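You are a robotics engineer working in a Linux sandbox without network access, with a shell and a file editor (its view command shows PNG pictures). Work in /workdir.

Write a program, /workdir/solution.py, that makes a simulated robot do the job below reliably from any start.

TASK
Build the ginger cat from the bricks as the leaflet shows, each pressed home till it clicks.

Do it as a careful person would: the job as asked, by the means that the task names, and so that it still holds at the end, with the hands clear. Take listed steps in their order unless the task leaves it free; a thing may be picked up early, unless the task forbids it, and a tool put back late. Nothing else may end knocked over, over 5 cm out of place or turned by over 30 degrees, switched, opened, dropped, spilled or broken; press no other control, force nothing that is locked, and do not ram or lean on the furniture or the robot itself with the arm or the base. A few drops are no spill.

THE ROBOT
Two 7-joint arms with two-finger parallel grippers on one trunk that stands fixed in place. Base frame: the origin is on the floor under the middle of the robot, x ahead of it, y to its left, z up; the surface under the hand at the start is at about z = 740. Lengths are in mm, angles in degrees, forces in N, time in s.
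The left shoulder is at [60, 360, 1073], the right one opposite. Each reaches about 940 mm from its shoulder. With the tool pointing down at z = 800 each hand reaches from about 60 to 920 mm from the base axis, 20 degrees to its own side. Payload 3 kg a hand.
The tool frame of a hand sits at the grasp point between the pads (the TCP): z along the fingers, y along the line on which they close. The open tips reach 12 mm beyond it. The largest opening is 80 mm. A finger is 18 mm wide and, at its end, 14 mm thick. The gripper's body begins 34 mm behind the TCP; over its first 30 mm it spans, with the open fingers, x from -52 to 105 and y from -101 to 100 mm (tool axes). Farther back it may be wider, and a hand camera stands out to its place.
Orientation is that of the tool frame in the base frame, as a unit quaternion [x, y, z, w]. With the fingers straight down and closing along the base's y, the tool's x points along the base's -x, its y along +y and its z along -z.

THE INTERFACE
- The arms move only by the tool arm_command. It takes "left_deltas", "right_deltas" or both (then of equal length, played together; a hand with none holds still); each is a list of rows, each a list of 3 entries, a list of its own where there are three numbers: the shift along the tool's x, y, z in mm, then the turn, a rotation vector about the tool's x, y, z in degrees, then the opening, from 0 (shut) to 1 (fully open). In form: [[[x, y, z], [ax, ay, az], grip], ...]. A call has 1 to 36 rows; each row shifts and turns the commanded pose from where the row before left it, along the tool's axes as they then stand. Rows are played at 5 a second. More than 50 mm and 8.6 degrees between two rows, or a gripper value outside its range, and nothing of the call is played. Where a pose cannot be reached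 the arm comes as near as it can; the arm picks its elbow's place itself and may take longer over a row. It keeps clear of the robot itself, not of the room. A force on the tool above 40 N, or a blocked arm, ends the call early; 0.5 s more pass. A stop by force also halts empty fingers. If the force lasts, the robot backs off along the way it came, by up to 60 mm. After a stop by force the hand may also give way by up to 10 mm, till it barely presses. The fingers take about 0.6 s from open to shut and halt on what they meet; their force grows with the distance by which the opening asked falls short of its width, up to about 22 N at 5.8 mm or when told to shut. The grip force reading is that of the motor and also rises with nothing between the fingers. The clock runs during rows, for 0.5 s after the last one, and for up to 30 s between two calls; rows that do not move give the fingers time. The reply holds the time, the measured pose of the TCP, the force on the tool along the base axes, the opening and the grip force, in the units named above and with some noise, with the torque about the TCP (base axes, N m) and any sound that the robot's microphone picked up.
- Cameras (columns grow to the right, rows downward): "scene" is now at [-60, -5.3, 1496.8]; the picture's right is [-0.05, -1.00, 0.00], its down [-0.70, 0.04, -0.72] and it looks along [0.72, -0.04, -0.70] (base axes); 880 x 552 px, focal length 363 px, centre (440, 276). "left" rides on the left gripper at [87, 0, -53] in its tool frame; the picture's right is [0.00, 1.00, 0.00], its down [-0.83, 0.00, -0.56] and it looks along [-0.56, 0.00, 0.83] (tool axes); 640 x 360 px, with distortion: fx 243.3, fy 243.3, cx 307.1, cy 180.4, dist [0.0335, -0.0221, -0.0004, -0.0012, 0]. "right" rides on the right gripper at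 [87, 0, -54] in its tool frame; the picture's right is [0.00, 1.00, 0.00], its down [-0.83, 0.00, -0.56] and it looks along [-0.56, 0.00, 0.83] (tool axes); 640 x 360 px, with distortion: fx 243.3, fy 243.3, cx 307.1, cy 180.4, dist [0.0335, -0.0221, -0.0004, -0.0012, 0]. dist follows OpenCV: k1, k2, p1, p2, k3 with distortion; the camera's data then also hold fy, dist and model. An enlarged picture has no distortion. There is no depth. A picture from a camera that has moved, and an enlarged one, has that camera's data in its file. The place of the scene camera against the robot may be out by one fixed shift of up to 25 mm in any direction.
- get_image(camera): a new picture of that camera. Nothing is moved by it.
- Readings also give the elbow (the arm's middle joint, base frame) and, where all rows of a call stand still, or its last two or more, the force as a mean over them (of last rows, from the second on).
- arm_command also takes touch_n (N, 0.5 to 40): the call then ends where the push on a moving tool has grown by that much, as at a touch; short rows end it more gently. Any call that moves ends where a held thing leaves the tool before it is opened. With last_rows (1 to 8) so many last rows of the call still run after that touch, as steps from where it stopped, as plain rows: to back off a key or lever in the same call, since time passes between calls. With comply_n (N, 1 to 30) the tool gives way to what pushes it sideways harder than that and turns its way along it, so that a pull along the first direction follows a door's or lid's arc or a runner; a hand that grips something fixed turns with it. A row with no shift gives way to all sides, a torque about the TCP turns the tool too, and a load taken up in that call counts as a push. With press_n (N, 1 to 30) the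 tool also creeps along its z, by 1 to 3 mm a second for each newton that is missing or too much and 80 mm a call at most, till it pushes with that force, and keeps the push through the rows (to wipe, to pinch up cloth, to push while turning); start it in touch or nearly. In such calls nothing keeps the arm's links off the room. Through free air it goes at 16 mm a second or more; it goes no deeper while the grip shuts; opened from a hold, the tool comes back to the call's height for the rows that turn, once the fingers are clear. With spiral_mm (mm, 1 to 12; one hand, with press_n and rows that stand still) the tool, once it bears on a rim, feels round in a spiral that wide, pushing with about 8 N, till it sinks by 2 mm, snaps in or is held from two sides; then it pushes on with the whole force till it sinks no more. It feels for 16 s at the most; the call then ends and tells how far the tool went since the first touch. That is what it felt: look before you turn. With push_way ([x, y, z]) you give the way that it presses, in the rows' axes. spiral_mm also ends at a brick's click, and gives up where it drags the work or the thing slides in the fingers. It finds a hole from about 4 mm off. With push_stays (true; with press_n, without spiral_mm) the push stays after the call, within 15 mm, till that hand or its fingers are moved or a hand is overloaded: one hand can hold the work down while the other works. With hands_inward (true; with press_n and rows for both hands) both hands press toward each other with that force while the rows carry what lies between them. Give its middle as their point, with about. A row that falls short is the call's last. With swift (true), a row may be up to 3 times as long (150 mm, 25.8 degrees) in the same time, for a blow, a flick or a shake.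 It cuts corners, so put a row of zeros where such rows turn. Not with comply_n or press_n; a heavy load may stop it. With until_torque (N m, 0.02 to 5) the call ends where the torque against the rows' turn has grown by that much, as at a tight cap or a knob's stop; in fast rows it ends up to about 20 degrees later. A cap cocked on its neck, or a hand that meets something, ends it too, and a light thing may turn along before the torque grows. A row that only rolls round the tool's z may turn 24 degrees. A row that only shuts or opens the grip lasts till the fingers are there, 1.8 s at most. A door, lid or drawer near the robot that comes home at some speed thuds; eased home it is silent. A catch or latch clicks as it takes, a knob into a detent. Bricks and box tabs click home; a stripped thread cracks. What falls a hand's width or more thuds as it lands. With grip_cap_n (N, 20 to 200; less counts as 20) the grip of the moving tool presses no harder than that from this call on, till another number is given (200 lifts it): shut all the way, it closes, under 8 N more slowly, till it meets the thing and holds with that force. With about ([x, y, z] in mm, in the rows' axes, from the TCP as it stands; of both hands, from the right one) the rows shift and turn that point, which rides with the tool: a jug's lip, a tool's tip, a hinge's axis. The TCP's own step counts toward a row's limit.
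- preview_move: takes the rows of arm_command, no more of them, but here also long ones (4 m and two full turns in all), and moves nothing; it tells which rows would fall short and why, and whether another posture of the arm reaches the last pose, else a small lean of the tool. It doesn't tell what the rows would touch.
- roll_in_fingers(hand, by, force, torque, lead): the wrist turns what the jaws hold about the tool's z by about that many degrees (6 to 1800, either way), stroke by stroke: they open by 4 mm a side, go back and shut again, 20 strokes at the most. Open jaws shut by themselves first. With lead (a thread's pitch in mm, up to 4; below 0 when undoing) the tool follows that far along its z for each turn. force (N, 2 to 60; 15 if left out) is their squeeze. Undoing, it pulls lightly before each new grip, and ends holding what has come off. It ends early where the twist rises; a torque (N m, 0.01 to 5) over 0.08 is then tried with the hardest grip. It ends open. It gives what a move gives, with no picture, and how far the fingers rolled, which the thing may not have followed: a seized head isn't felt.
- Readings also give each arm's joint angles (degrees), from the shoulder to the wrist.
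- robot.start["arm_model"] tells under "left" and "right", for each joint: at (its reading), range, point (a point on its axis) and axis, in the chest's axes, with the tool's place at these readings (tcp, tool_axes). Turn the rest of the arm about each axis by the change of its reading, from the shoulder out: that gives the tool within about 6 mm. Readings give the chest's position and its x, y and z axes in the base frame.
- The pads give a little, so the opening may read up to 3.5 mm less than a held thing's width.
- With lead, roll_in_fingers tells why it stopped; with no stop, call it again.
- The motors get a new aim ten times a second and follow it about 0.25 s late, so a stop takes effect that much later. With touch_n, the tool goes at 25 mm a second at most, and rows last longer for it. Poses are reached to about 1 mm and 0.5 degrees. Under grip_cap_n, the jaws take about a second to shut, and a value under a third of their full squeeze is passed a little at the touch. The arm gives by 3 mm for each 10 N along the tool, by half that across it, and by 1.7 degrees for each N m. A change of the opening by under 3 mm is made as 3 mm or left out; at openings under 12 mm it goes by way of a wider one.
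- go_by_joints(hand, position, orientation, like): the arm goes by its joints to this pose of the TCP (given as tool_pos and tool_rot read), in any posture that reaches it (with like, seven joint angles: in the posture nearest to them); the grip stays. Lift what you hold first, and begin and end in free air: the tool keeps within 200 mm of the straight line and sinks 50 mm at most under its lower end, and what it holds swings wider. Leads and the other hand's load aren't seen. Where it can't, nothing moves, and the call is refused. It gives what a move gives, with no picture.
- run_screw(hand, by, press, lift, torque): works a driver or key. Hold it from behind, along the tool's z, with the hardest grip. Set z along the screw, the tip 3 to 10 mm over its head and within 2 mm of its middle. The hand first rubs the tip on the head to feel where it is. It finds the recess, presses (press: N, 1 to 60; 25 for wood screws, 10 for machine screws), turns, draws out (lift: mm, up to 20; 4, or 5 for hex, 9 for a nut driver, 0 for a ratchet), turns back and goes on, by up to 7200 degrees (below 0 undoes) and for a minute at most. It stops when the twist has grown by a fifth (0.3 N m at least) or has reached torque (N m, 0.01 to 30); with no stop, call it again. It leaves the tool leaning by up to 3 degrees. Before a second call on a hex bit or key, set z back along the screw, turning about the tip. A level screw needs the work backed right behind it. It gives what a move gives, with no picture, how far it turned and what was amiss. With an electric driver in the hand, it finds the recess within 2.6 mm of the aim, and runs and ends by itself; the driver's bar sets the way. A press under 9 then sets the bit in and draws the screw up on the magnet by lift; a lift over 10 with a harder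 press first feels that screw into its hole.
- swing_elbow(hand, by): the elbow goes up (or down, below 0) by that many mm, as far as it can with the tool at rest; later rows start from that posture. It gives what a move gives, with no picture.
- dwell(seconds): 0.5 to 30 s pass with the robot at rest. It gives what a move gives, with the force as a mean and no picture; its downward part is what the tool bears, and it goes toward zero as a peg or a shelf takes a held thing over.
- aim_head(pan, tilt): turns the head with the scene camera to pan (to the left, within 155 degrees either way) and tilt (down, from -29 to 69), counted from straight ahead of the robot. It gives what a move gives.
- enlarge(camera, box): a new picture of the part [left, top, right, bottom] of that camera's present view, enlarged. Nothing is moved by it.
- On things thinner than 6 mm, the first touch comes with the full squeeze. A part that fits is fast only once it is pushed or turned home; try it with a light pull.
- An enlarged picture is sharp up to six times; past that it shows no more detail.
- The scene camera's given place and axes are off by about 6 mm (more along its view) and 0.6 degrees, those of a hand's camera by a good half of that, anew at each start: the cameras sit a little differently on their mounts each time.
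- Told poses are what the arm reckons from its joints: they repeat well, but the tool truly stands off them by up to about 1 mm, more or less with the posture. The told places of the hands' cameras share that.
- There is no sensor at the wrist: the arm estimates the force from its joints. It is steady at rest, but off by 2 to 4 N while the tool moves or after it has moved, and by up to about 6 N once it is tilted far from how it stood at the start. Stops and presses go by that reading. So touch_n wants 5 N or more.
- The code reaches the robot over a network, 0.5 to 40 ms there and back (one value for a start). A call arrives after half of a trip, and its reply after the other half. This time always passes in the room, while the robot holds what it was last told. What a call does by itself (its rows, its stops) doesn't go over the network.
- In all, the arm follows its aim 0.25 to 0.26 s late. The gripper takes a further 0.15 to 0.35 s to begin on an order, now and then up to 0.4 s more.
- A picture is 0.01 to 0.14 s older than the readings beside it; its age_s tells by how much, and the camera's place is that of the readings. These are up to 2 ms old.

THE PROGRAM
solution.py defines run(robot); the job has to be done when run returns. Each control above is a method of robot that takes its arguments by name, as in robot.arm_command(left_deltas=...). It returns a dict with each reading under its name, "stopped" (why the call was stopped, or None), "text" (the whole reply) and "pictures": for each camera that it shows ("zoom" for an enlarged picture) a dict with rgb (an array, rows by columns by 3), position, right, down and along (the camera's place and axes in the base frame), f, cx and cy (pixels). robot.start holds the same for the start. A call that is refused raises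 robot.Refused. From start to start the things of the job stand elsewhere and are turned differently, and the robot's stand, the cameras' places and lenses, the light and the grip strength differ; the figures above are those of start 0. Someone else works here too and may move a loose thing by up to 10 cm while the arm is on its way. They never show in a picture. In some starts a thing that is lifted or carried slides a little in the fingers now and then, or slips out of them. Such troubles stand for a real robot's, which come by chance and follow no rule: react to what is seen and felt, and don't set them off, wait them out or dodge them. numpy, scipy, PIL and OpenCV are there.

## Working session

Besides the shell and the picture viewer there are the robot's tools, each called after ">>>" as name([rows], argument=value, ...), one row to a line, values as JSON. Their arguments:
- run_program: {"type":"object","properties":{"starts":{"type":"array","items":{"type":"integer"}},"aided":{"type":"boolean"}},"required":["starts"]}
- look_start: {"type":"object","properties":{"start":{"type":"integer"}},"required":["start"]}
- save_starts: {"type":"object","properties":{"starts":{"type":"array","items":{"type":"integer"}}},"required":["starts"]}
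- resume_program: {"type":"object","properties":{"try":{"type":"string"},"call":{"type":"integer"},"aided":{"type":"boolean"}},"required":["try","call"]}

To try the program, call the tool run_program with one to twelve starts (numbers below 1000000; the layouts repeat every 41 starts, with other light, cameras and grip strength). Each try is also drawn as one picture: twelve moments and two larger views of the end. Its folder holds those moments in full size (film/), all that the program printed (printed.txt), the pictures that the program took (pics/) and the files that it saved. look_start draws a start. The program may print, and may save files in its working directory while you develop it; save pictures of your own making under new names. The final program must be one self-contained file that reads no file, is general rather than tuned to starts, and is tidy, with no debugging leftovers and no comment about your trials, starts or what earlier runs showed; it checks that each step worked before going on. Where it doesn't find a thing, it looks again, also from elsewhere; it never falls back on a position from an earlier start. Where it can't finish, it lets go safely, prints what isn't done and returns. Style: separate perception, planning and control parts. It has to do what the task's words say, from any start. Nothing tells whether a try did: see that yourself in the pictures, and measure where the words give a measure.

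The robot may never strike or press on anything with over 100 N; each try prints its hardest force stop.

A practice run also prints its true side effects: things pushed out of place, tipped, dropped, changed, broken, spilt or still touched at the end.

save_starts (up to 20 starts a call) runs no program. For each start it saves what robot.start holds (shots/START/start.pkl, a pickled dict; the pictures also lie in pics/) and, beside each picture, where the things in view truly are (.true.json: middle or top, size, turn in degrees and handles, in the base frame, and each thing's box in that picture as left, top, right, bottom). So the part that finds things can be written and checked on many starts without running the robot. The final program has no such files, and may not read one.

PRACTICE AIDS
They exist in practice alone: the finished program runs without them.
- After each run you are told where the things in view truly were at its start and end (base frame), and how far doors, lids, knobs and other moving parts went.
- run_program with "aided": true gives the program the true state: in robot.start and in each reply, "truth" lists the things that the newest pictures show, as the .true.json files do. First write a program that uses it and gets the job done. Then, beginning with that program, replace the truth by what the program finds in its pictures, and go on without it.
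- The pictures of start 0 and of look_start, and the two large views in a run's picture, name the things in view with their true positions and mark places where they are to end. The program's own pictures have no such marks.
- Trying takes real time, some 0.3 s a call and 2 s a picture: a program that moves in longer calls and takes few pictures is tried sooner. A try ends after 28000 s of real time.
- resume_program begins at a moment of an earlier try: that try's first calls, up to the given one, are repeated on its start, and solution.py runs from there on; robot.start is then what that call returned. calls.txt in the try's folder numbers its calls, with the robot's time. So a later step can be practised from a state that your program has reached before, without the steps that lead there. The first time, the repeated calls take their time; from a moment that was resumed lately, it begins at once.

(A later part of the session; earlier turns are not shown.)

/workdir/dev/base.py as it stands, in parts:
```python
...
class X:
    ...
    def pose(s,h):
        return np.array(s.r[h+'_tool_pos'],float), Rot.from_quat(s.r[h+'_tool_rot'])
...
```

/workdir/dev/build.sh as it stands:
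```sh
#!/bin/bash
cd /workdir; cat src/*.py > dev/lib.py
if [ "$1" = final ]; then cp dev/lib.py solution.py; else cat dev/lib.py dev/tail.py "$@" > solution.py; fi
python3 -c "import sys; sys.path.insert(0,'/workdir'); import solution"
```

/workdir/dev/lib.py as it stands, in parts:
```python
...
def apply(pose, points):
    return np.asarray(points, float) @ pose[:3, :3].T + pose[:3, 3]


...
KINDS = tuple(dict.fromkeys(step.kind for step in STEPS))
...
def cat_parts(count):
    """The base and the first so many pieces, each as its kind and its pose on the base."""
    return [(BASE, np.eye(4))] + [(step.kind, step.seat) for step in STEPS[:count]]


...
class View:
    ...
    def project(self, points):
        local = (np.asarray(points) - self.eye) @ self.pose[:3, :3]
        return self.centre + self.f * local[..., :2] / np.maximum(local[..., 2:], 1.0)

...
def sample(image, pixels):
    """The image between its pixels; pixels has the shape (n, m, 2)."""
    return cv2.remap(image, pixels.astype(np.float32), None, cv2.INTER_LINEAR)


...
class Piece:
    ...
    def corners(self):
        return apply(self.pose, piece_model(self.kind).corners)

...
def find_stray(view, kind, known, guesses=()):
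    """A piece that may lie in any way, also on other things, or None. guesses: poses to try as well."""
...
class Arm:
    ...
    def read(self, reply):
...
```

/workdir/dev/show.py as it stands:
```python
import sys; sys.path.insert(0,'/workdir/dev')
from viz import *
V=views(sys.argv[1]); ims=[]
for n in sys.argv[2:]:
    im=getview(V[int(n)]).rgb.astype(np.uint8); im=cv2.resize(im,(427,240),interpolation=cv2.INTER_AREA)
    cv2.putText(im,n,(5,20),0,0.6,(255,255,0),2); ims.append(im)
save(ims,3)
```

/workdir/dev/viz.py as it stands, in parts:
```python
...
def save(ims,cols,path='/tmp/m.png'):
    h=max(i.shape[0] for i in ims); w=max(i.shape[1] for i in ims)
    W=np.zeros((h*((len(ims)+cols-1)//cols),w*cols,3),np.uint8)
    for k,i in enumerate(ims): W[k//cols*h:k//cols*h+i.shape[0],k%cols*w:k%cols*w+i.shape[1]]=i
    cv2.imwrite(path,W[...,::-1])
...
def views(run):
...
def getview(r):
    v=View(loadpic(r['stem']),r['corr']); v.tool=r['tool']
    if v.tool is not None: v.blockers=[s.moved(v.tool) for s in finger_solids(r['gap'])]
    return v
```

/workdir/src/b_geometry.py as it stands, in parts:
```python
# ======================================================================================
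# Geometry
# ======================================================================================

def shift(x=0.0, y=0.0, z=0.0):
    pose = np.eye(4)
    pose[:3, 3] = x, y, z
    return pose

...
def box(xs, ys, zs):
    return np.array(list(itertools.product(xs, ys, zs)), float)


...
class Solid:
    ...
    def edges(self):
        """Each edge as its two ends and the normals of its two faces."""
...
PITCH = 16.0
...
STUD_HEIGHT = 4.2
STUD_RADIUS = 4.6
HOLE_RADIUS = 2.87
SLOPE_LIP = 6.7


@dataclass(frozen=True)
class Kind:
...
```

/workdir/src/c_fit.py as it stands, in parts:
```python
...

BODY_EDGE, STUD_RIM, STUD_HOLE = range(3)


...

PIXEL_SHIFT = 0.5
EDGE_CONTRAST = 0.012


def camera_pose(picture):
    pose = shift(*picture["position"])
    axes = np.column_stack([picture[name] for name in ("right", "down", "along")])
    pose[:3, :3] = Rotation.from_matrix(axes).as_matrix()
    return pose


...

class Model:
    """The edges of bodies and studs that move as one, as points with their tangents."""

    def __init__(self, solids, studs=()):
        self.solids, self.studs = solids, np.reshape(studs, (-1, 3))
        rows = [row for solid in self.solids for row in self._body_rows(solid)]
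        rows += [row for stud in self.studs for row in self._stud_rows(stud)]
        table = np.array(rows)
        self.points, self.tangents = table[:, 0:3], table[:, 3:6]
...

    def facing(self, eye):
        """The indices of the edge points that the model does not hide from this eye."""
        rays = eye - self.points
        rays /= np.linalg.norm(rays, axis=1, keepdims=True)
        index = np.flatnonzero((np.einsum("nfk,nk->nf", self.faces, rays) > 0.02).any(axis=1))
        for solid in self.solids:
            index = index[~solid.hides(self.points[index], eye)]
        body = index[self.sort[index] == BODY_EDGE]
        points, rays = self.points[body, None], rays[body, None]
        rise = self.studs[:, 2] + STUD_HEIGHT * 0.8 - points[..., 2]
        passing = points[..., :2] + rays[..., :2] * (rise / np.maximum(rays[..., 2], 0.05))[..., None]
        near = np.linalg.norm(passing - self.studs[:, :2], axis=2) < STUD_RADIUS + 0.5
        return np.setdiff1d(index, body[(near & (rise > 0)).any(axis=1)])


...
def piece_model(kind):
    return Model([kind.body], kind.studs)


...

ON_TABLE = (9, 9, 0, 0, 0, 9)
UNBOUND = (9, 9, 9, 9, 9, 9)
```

```bash
cd /workdir; grep -v "      err" runs/021_start5/log.txt | awk -F'[][]' '$2>=40 && $2<=72' | sed -E 's/ +/ /g; s/ J \[.*//' | cut -c1-220
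```

```text
 <white 1x2 brick [695.88 295.66 740. 149.78 -0. -0. ] 0.74>
 <orange 1x2 brick [592.16 23.88 740. -2.65 0. 0. ] 0.79>
 <orange 2x3 brick [703.67 110.56 740. 75.8 -0. -0. ] 0.79>
 <green 1x2 brick [656.25 135.16 740. 4.5 0. -0. ] 0.79>
 <green 1x2 brick [603.61 179.83 740. 2.92 0. -0. ] 0.81>
[40] read_hold slid [0.43 0.49 0.46 0.09 0.16 0.05] sup 0.79 shown 0.89
[40] seat hold [ 0.51 0.49 19.14 0.06 -0.02 -0.18] base moved [0.03 0.18 0.55 0.09 0.07 0. ] rel [ 0.2 -0.35 12.5 -0.06 -0.11 0.25]
[40] seat step0 white 2x2 brick [ 0.51 0.49 19.14 0.06 -0.02 -0.18]
[41] cmd r 28 t78 [735.3 -65.1 769.2 80.59 0.17 0.15] F [0.3, 1.2, 2.4] o 30.7 35.9
[42] cmd r 7 t80 [735.1 -65. 766.1 80.59 0.15 -0.17] F [2.38, 0.22, 9.5] o 30.7 35.8 click
[43] cmd r 3 t81 [734.4 -65.5 766. 80.76 0.16 -0.01] F [1.6, 0.6, 1.5] o 30.7 36.1
[43] press -> 3.1000000000000227
[44] cmd r 3 t82 [734.8 -65.3 766. 80.76 0.16 -0.01] F [1.95, 0.33, 0.63] o 43.8 0.1
[45] cmd r 5 t84 [734.7 -64.9 811.3 80.59 0.22 -0.26] F [2.5, -1.8, -0.8] o 43.8 0.1
[46] stands_proud -> False
[46] CHECKPOINT advance 1
[47] cmd r 7 t86 [ 616.7 -197. 828.2 78.88 -0.07 0.09] F [2.2, 0.0, 0.1] o 43.8 0.1
[48] look_at_piece -> <white 2x2 brick [ 617.25 -196.51 740. 79.22 0. -0. ] 0.84>
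[48] add <add <white 2x2 brick [ 617.25 -196.51 740. 79.22 0. -0. ] 0.84> <grasp right [ 617.25 -196.51 758.9 79.22 0. -0. ] open 44 cost 0.5> end None>
[49] cmd r 3 t87 [ 617.2 -196.4 794.6 79.29 0.07 -0.09] F [0.4, -0.2, -1.2] o 43.8 0.0
[50] cmd r 10 t90 [ 617.7 -196.9 758.8 79.29 0.07 -0.09] F [1.5, -0.3, 1.5] o 43.8 0.1 {'touch_n': 9.0}
[51] cmd r 3 t91 [ 617.8 -197. 758.9 79.29 0.07 -0.09] F [1.52, -0.43, 1.46] o 0.0 28.1
[52] cmd r 3 t93 [ 617.8 -197. 758.9 79.29 0.07 -0.09] F [1.5, -0.42, 1.44] o 44.2 0.1
[53] cmd r 6 t95 [ 617.4 -196.8 828.9 79.29 0.07 -0.09] F [1.4, -0.5, -1.6] o 44.2 0.1
[53] TROUBLE the fingers missed the white 2x2 brick [ 617.25 -196.51 740. ]
[53] recover [ 617.25 -196.51 740. ]
[53] seek [ 617.25 -196.51 740. ]
[54] cmd r 10 t97 [ 617.7 -196.8 850. 16.44 0.21 0.15] F [1.5, -0.2, -1.7] o 80.0 0.0
[56] read_stray -> <white 2x2 brick [ 581.07 -249.31 764.3 -50.55 0.43 -2.03] 0.89>
[56] CHECKPOINT advance 1
[57] reaches -> True
[58] cmd r 9 t101 [ 551.4 -273.7 820.4 39.47 16.69 -20.17] F [1.4, 1.1, 1.1] o 44.2 0.0
[59] read_stray -> <white 2x2 brick [ 581.69 -249.23 763.52 -51.19 0.01 -0.46] 0.83>
[59] look_at_piece -> <white 2x2 brick [ 581.69 -249.23 763.52 -51.19 0.01 -0.46] 0.83>
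[59] carry <carry <white 2x2 brick [ 581.69 -249.23 763.52 -51.19 0.01 -0.46] 0.83> <grasp right [ 586.6 -255.22 756.88 128.81 20.26 16.3 ] open 44 cost 273.9> end [ 617.75 -211.32 797.97 128.81 -62.34 -50.14]>
[60] reaches -> True
[61] cmd r 18 t106 [ 596.6 -267.2 788.9 128.82 20.4 16.11] F [1.7, 1.9, -0.8] o 44.2 0.1
[62] cmd r 10 t109 [ 586.7 -255.6 757.6 128.82 20.4 16.11] F [2.2, 1.5, -1.5] o 44.2 0.0 {'touch_n': 9.0}
[63] cmd r 3 t111 [ 586.9 -255.4 757. 128.55 20.08 16.12] F [0.94, 2.41, -1.09] o 31.4 35.7
[63] set_down <carry <white 2x2 brick [ 581.69 -249.23 763.52 -51.19 0.01 -0.46] 0.83> <grasp right [ 586.6 -255.22 756.88 128.81 20.26 16.3 ] open 44 cost 273.9> end [ 617.75 -211.32 797.97 128.81 -62.34 -50.14]>
[64] reaches -> True
[65] cmd r 18 t115 [ 618.1 -211.4 830.1 128.94 -62.34 -50.23] F [-1.1, -4.6, 3.0] o 31.4 36.2
[66] cmd r 9 t117 [ 617.7 -211.7 797.5 129.14 -62.22 -50.32] F [-0.1, -2.6, 3.6] o 31.4 35.6 {'touch_n': 6.0}
[67] cmd r 3 t118 [ 617.7 -211.7 797.5 129.14 -62.22 -50.32] F [-0.1, -2.71, 3.6] o 44.2 0.0
[68] cmd r 6 t120 [ 574.1 -157.4 810.1 129.01 -62.23 -50.13] F [0.9, -5.4, 3.7] o 44.2 0.0
[68] seek [ 615.03 -208.06 788.69]
[69] cmd r 27 t126 [ 615.2 -208.4 850.3 15.51 -0.03 0.23] F [0.4, 2.1, 0.3] o 80.0 0.1
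[71] read_stray -> <white 2x2 brick [ 663.65 -258.03 763.55 -144.29 -0.61 -0.3 ] 0.86>
[71] CHECKPOINT advance 1
[72] cmd r 12 t130 [ 469.6 -519.6 1000.5 -0.23 0.23 -0.23] F [1.3, 1.1, -0.4] o 80.0 0.0
```

```bash
cd /workdir; python3 dev/show.py 021_start5 48 55 56 59 70 71 87 88 91
```

```text
(no output)
```

View /tmp/m.png

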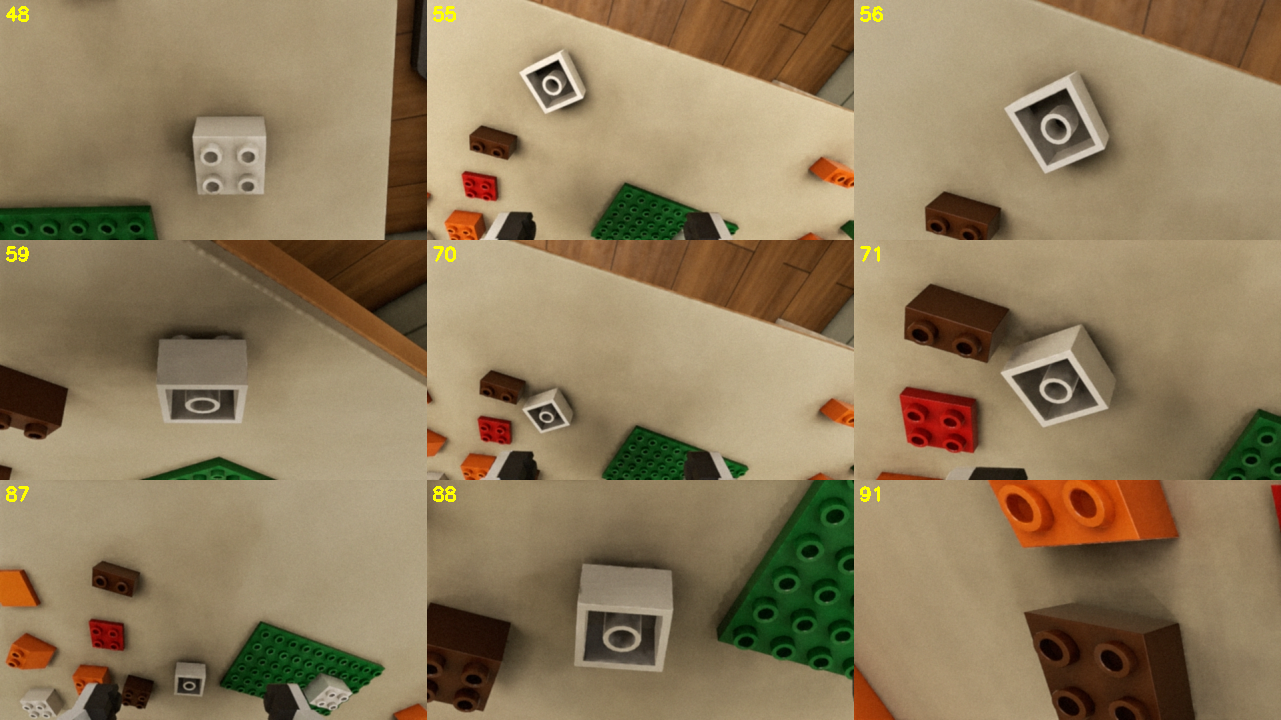

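```bash
cd /workdir; dev/build.sh; cat > dev/t20.py <<'E'
import sys; sys.path.insert(0,'/workdir/dev')
from viz import *
V=views('021_start5'); k=KINDS[0]; ims=[]
for n in (56,71,88):
    r=V[n]; v=getview(r)
    known=[(kk,r['base']@s) for kk,s in cat_parts(r['built'])]+[(KINDS[i],p) for i,p in r['pieces']]
    p=find_stray(v,k,known)
    print(n,p.pose[:3,3],p.support)
    g=np.arange(-20,20,0.1); X,Y=np.meshgrid(g,g)
    px=v.project(apply(p.pose,np.dstack([X,Y,0*X])))
    im=sample(v.rgb,px); ims.append(im.astype(np.uint8))
    prof=im[190:210].mean((0,2)); d=np.gradient(cv2.GaussianBlur(prof[None].astype(np.float32),(0,0),1)[0])
    print([(round(g[i],1),round(float(d[i]),1)) for i in range(1,399) if abs(d[i])>4 and abs(d[i])>=abs(d[i-1]) and abs(d[i])>abs(d[i+1])])
    prof=im[:,190:210].mean((1,2)); d=np.gradient(cv2.GaussianBlur(prof[None].astype(np.float32),(0,0),1)[0])
    print([(round(g[i],1),round(float(d[i]),1)) for i in range(1,399) if abs(d[i])>4 and abs(d[i])>=abs(d[i-1]) and abs(d[i])>abs(d[i+1])])
save(ims,3)
E
OMP_NUM_THREADS=1 python3 dev/t20.py | sed 's/np.float64//g'
```

```text
56 [ 581.07 -249.31  764.3 ] 0.888163415890153
[((-15.8), 7.8), ((-12.6), -20.4), ((-6.4), 13.6), ((-4.4), -22.1), ((4.6), 14.5), ((6.6), -16.6), ((12.7), 13.6), ((15.7), -10.7)]
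[((-16.1), 20.1), ((-13.1), -9.8), ((-9.5), -4.4), ((-7.0), 18.1), ((-5.0), -13.3), ((4.0), 19.7), ((6.1), -19.8), ((12.1), 26.0), ((15.9), -14.4)]
71 [ 663.65 -258.03  763.55] 0.8561489790328475
[((-15.7), 9.0), ((-12.7), -11.2), ((-6.6), 14.5), ((-4.6), -12.2), ((4.4), 20.2), ((6.4), -11.4), ((12.6), 21.8), ((15.8), -7.1)]
[((-15.8), 8.7), ((-12.8), -16.0), ((-6.6), 18.8), ((-4.6), -15.7), ((4.5), 18.1), ((6.5), -15.1), ((12.7), 22.2), ((15.8), -10.5)]
88 [ 749.41 -222.4   764.49] 0.9051353992262724
[((-15.7), 6.0), ((-12.7), -6.5), ((-6.5), 11.0), ((-4.6), -11.2), ((4.4), 15.7), ((6.4), -10.5), ((12.6), 13.2)]
[((-15.7), 11.8), ((-12.3), -13.3), ((-6.5), 19.3), ((-4.5), -11.7), ((4.6), 10.4), ((6.6), -19.6), ((11.3), 11.2), ((12.9), 10.7), ((15.8), -13.3)]
```

```bash
cd /workdir; cp -r src /tmp/src_before_023; python3 - <<'E'
import re
def sub(path, old, new, count=1):
    s=open(path).read(); assert old in s, (path, old[:60]); open(path,'w').write(s.replace(old,new,count))
# ---- geometry
sub('src/b_geometry.py','SLOPE_LIP = 6.7\n','SLOPE_LIP = 6.7\nWALL = 3.1\nTUBE_RADII = (4.5, 6.5)\n')
# ---- model
s=open('src/c_fit.py').read()
a=s.index('class Model:'); b=s.index('    def facing(self, eye):')
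s=s[:a]+'''def line_rows(start, end, first, second, sort, spacing=2.0):
    """Points on a straight edge, each with its tangent, the normals of the edge's faces and its sort."""
    length = np.linalg.norm(end - start)
    count = max(int(length / spacing), 2)
    return [[*start + share * (end - start), *(end - start) / length, *first, *second, sort]
            for share in (np.arange(count) + 0.5) / count]


def ring_rows(centre, radius, normal, sort, count=12):
    angles = (np.arange(count) + 0.5) * 2 * np.pi / count
    return [[*centre + radius * np.array([x, y, 0]), -y, x, 0, *normal, *normal, sort]
            for x, y in zip(np.cos(angles), np.sin(angles))]


def underside_rows(kind):
    """The inner rim and the tubes of a piece's underside."""
    rim = box(*((-half, half) for half in kind.half - WALL), [0])[[0, 1, 3, 2, 0]]
    tubes = box((np.arange(1, kind.columns) - kind.columns / 2) * PITCH, [0], [0])
    rows = [line_rows(start, end, -UP, -UP, DETAIL) for start, end in zip(rim, rim[1:])]
    rows += [ring_rows(tube, radius, -UP, DETAIL) for tube in tubes for radius in TUBE_RADII]
    return sum(rows, [])


class Model:
    """The edges of bodies and studs that move as one, as points with their tangents."""

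    def __init__(self, solids, studs=(), details=()):
        self.solids, self.studs = solids, np.reshape(studs, (-1, 3))
        rows = [line_rows(*edge, BODY_EDGE) for solid in self.solids for edge in solid.edges()]
        rows += [ring_rows(stud + STUD_HEIGHT * UP, radius, UP, sort) for stud in self.studs
                 for radius, sort in ((STUD_RADIUS, STUD_RIM), (HOLE_RADIUS, DETAIL))]
        table = np.array(sum(rows, list(details)))
        self.points, self.tangents = table[:, 0:3], table[:, 3:6]
        self.faces, self.sort = table[:, 6:12].reshape(-1, 2, 3), table[:, 12]
        tops = self.points[self.sort == STUD_RIM]
        self.corners = np.vstack([solid.corners for solid in self.solids] + [tops])
        self.middle = (self.corners.min(axis=0) + self.corners.max(axis=0)) / 2

'''+s[b:]
s=s.replace('BODY_EDGE, STUD_RIM, STUD_HOLE = range(3)\n','BODY_EDGE, STUD_RIM, DETAIL = range(3)\nPIXEL_SHIFT = 0.5\nEDGE_CONTRAST = 0.012\nON_TABLE = (9, 9, 0, 0, 0, 9)\nUNBOUND = (9, 9, 9, 9, 9, 9)\n')
s=s.replace('PIXEL_SHIFT = 0.5\nEDGE_CONTRAST = 0.012\n\n\ndef camera_pose','def camera_pose')
s=s.replace('\n\nON_TABLE = (9, 9, 0, 0, 0, 9)\nUNBOUND = (9, 9, 9, 9, 9, 9)\n','') if s.count('ON_TABLE = ')==2 else s
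s=s.replace('return Model([kind.body], kind.studs)','return Model([kind.body], kind.studs, underside_rows(kind))')
open('src/c_fit.py','w').write(s)
sub('src/b_geometry.py','# Geometry\n# ======================================================================================\n\n','# Geometry\n# ======================================================================================\n\nUP = np.array([0, 0, 1.0])\n\n\n')
E
grep -n "ON_TABLE = \|PIXEL_SHIFT = " src/*.py; tail -5 src/c_fit.py; sed -n 1,16p src/c_fit.py
```

```text
src/c_fit.py:8:PIXEL_SHIFT = 0.5
src/c_fit.py:10:ON_TABLE = (9, 9, 0, 0, 0, 9)
        pixels, normals, _ = self.layout()
        agreement = self.agreement(self.view.directions, pixels[None], normals)[0]
        body = self.model.sort[self.index] == BODY_EDGE
        support = np.mean([agreement[group].mean() for group in (body, ~body) if group.sum() >= 6])
        return Fit(self.pose, float(support), self.shown)


# ======================================================================================
# Perception: pictures and the fitting of edge models
# ======================================================================================

BODY_EDGE, STUD_RIM, DETAIL = range(3)
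PIXEL_SHIFT = 0.5
EDGE_CONTRAST = 0.012
ON_TABLE = (9, 9, 0, 0, 0, 9)
UNBOUND = (9, 9, 9, 9, 9, 9)


class View:
    """A picture without distortion, with its camera and what is known to block its sight."""
```

```bash
cd /workdir; grep -v "      err" runs/021_start5/log.txt | awk -F'[][]' '$2>=72 && $2<=128' | grep -v "cmd\|^    <\|reaches" | sed -E 's/ +/ /g; s/ J \[.*//' | cut -c1-200; python3 dev/show.py 021_start5 90 91 94 105 106 109 117 118 121 123 124 126
```

```text
[75] read_stray -> <white 2x2 brick [ 662.99 -257.17 763.63 -143.75 -0.15 -0.35] 0.83>
[75] look_at_piece -> <white 2x2 brick [ 662.99 -257.17 763.63 -143.75 -0.15 -0.35] 0.83>
[75] carry <carry <white 2x2 brick [ 662.99 -257.17 763.63 -143.75 -0.15 -0.35] 0.83> <grasp left [ 658.45 -250.93 757. -53.75 -20.97 -15.37] open 44 cost 268.4> end [ 675.18 -232.52 797.97 -173.75 8.
[79] set_down <carry <white 2x2 brick [ 662.99 -257.17 763.63 -143.75 -0.15 -0.35] 0.83> <grasp left [ 658.45 -250.93 757. -53.75 -20.97 -15.37] open 44 cost 268.4> end [ 675.18 -232.52 797.97 -173.75
[84] seek [ 670.95 -232.96 788.73]
[88] read_stray -> <white 2x2 brick [ 749.41 -222.4 764.49 -174.1 -0.36 -0.01] 0.91>
[91] read_stray -> <orange 2x2 brick [ 749.67 -332.86 781.11 4.2 -51.39 -0.12] 0.85>
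[91] CHECKPOINT advance 1
[94] read_stray -> <white 2x2 brick [ 750.4 -221.4 766.11 95.14 -5.45 -5.94] 0.92>
[94] look_at_piece -> <white 2x2 brick [ 750.4 -221.4 766.11 95.14 -5.45 -5.94] 0.92>
[94] carry <carry <white 2x2 brick [ 750.4 -221.4 766.11 95.14 -5.45 -5.94] 0.92> <grasp right [ 748.79 -213.66 759.13 94.57 -39.87 -3.19] open 46 cost 455.5> end [ 710.22 -232.14 768.08 4.57 2.71 -33
[98] set_down <carry <white 2x2 brick [ 750.4 -221.4 766.11 95.14 -5.45 -5.94] 0.92> <grasp right [ 748.79 -213.66 759.13 94.57 -39.87 -3.19] open 46 cost 455.5> end [ 710.22 -232.14 768.08 4.57 2.71 
[103] seek [ 701.46 -233.83 762.47]
[106] read_stray -> <white 2x2 brick [ 694.98 -234. 756.49 -3.34 -57.3 -0.1 ] 0.89>
[106] CHECKPOINT advance 1
[109] read_stray -> <white 2x2 brick [ 680.29 -236.89 761.85 2.99 -50.47 1.92] 0.52>
[109] look_at_piece -> <white 2x2 brick [ 680.29 -236.89 761.85 2.99 -50.47 1.92] 0.52>
[109] carry <carry <white 2x2 brick [ 680.29 -236.89 761.85 2.99 -50.47 1.92] 0.52> <grasp right [ 670.06 -238.22 766.06 6.56 3.88 -33.78] open 45 cost 102.4> end [ 688.3 -227.96 760.55 156.56 -19.09 
[115] TROUBLE the fingers missed the white 2x2 brick [ 680.29 -236.89 761.85]
[115] recover [ 680.29 -236.89 761.85]
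[115] seek [ 680.29 -236.89 761.85]
[118] read_stray -> <white 2x2 brick [ 694.61 -233.99 756.56 -1.27 -57.29 -0.09] 0.90>
[118] CHECKPOINT advance 1
[121] read_stray -> None
[121] look_at_piece -> None
[121] TROUBLE the white 2x2 brick is no longer there [ 694.61 -233.99 756.56]
[121] recover [ 694.61 -233.99 756.56]
[121] seek [ 694.61 -233.99 756.56]
[124] read_stray -> <white 2x2 brick [ 694.64 -234.26 756.66 -2.49 -57.29 -0.09] 0.90>
[124] CHECKPOINT advance 1
[126] read_stray -> <white 2x2 brick [ 694.74 -233.91 755.59 151.09 -57.3 0.06] 0.80>
[126] look_at_piece -> <white 2x2 brick [ 694.74 -233.91 755.59 151.09 -57.3 0.06] 0.80>
[126] carry <carry <white 2x2 brick [ 694.74 -233.91 755.59 151.09 -57.3 0.06] 0.80> <grasp right [ 704.31 -233.15 758.87 184.53 -0. 0. ] open 44 cost 89.6> end [ 693.67 -230.1 760.55 154.53 -20.64 -4
```

View /tmp/m.png

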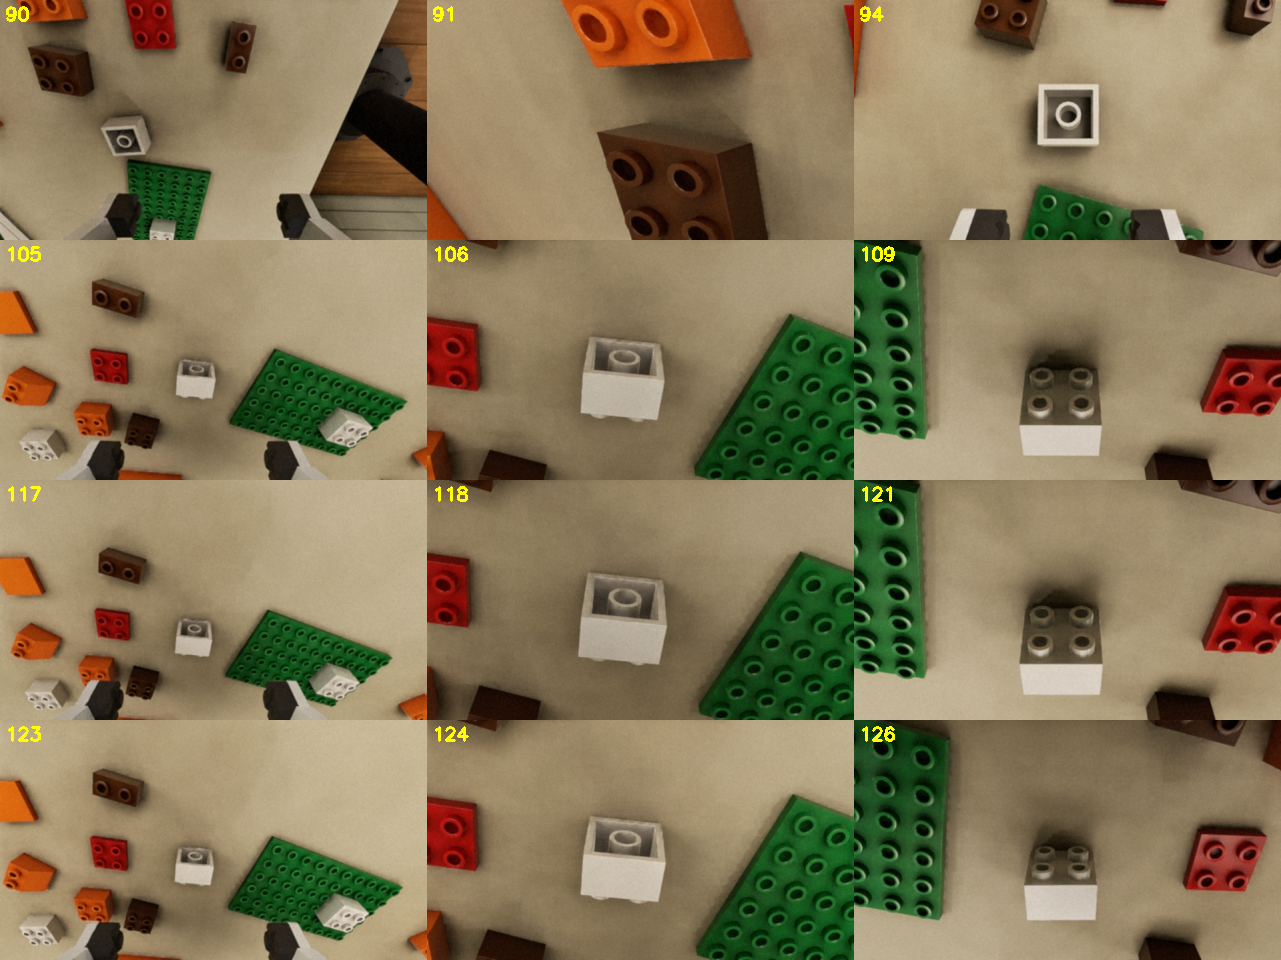

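```bash
cd /workdir; cat dev/rnd.py | head -80; grep -l "find_stray" dev/t*.py; wc -l dev/sim.py
```

```text
from sim import *
def random_table(seed):
    r=np.random.default_rng(seed); t=Table(); src=L[r.choice(list(L))]
    t.base=shift(r.uniform(-15,15),r.uniform(-20,20))@src['base']@turn(z=r.uniform(-10,10)); t.leaflet=shift(r.uniform(-10,25),r.uniform(-30,30))@src['leaflet']
    for i in r.permutation(20):
        k=STEPS[i].kind; right=i in (0,1,2,4,5,6,8,9,11,18)
        while True:
            x=r.uniform(570,920) if i!=4 else r.uniform(820,915); y=r.uniform(-500,-150) if right else r.uniform(-20,310)
            p=Piece(k,level_pose(x,y,740,-90+r.uniform(-35,35)))
            if min(np.hypot(x-60,y-360),np.hypot(x-60,y+360))<890 and Room(t.obstacles()).clearance(moved_balls(p.pose,piece_balls(k)))>18: break
        t.pieces.append(p)
    return t
if __name__=='__main__':
  for seed in range(int(sys.argv[1]),int(sys.argv[2])):
    t=random_table(seed); b,total,worst,out=simulate(t); print(seed,b,'%.1fs %.1fs'%(total,worst),len(out),' '.join(out[-3:]) if b<20 or len(out)>14 else '',flush=True)
dev/t20.py
24 dev/sim.py
```

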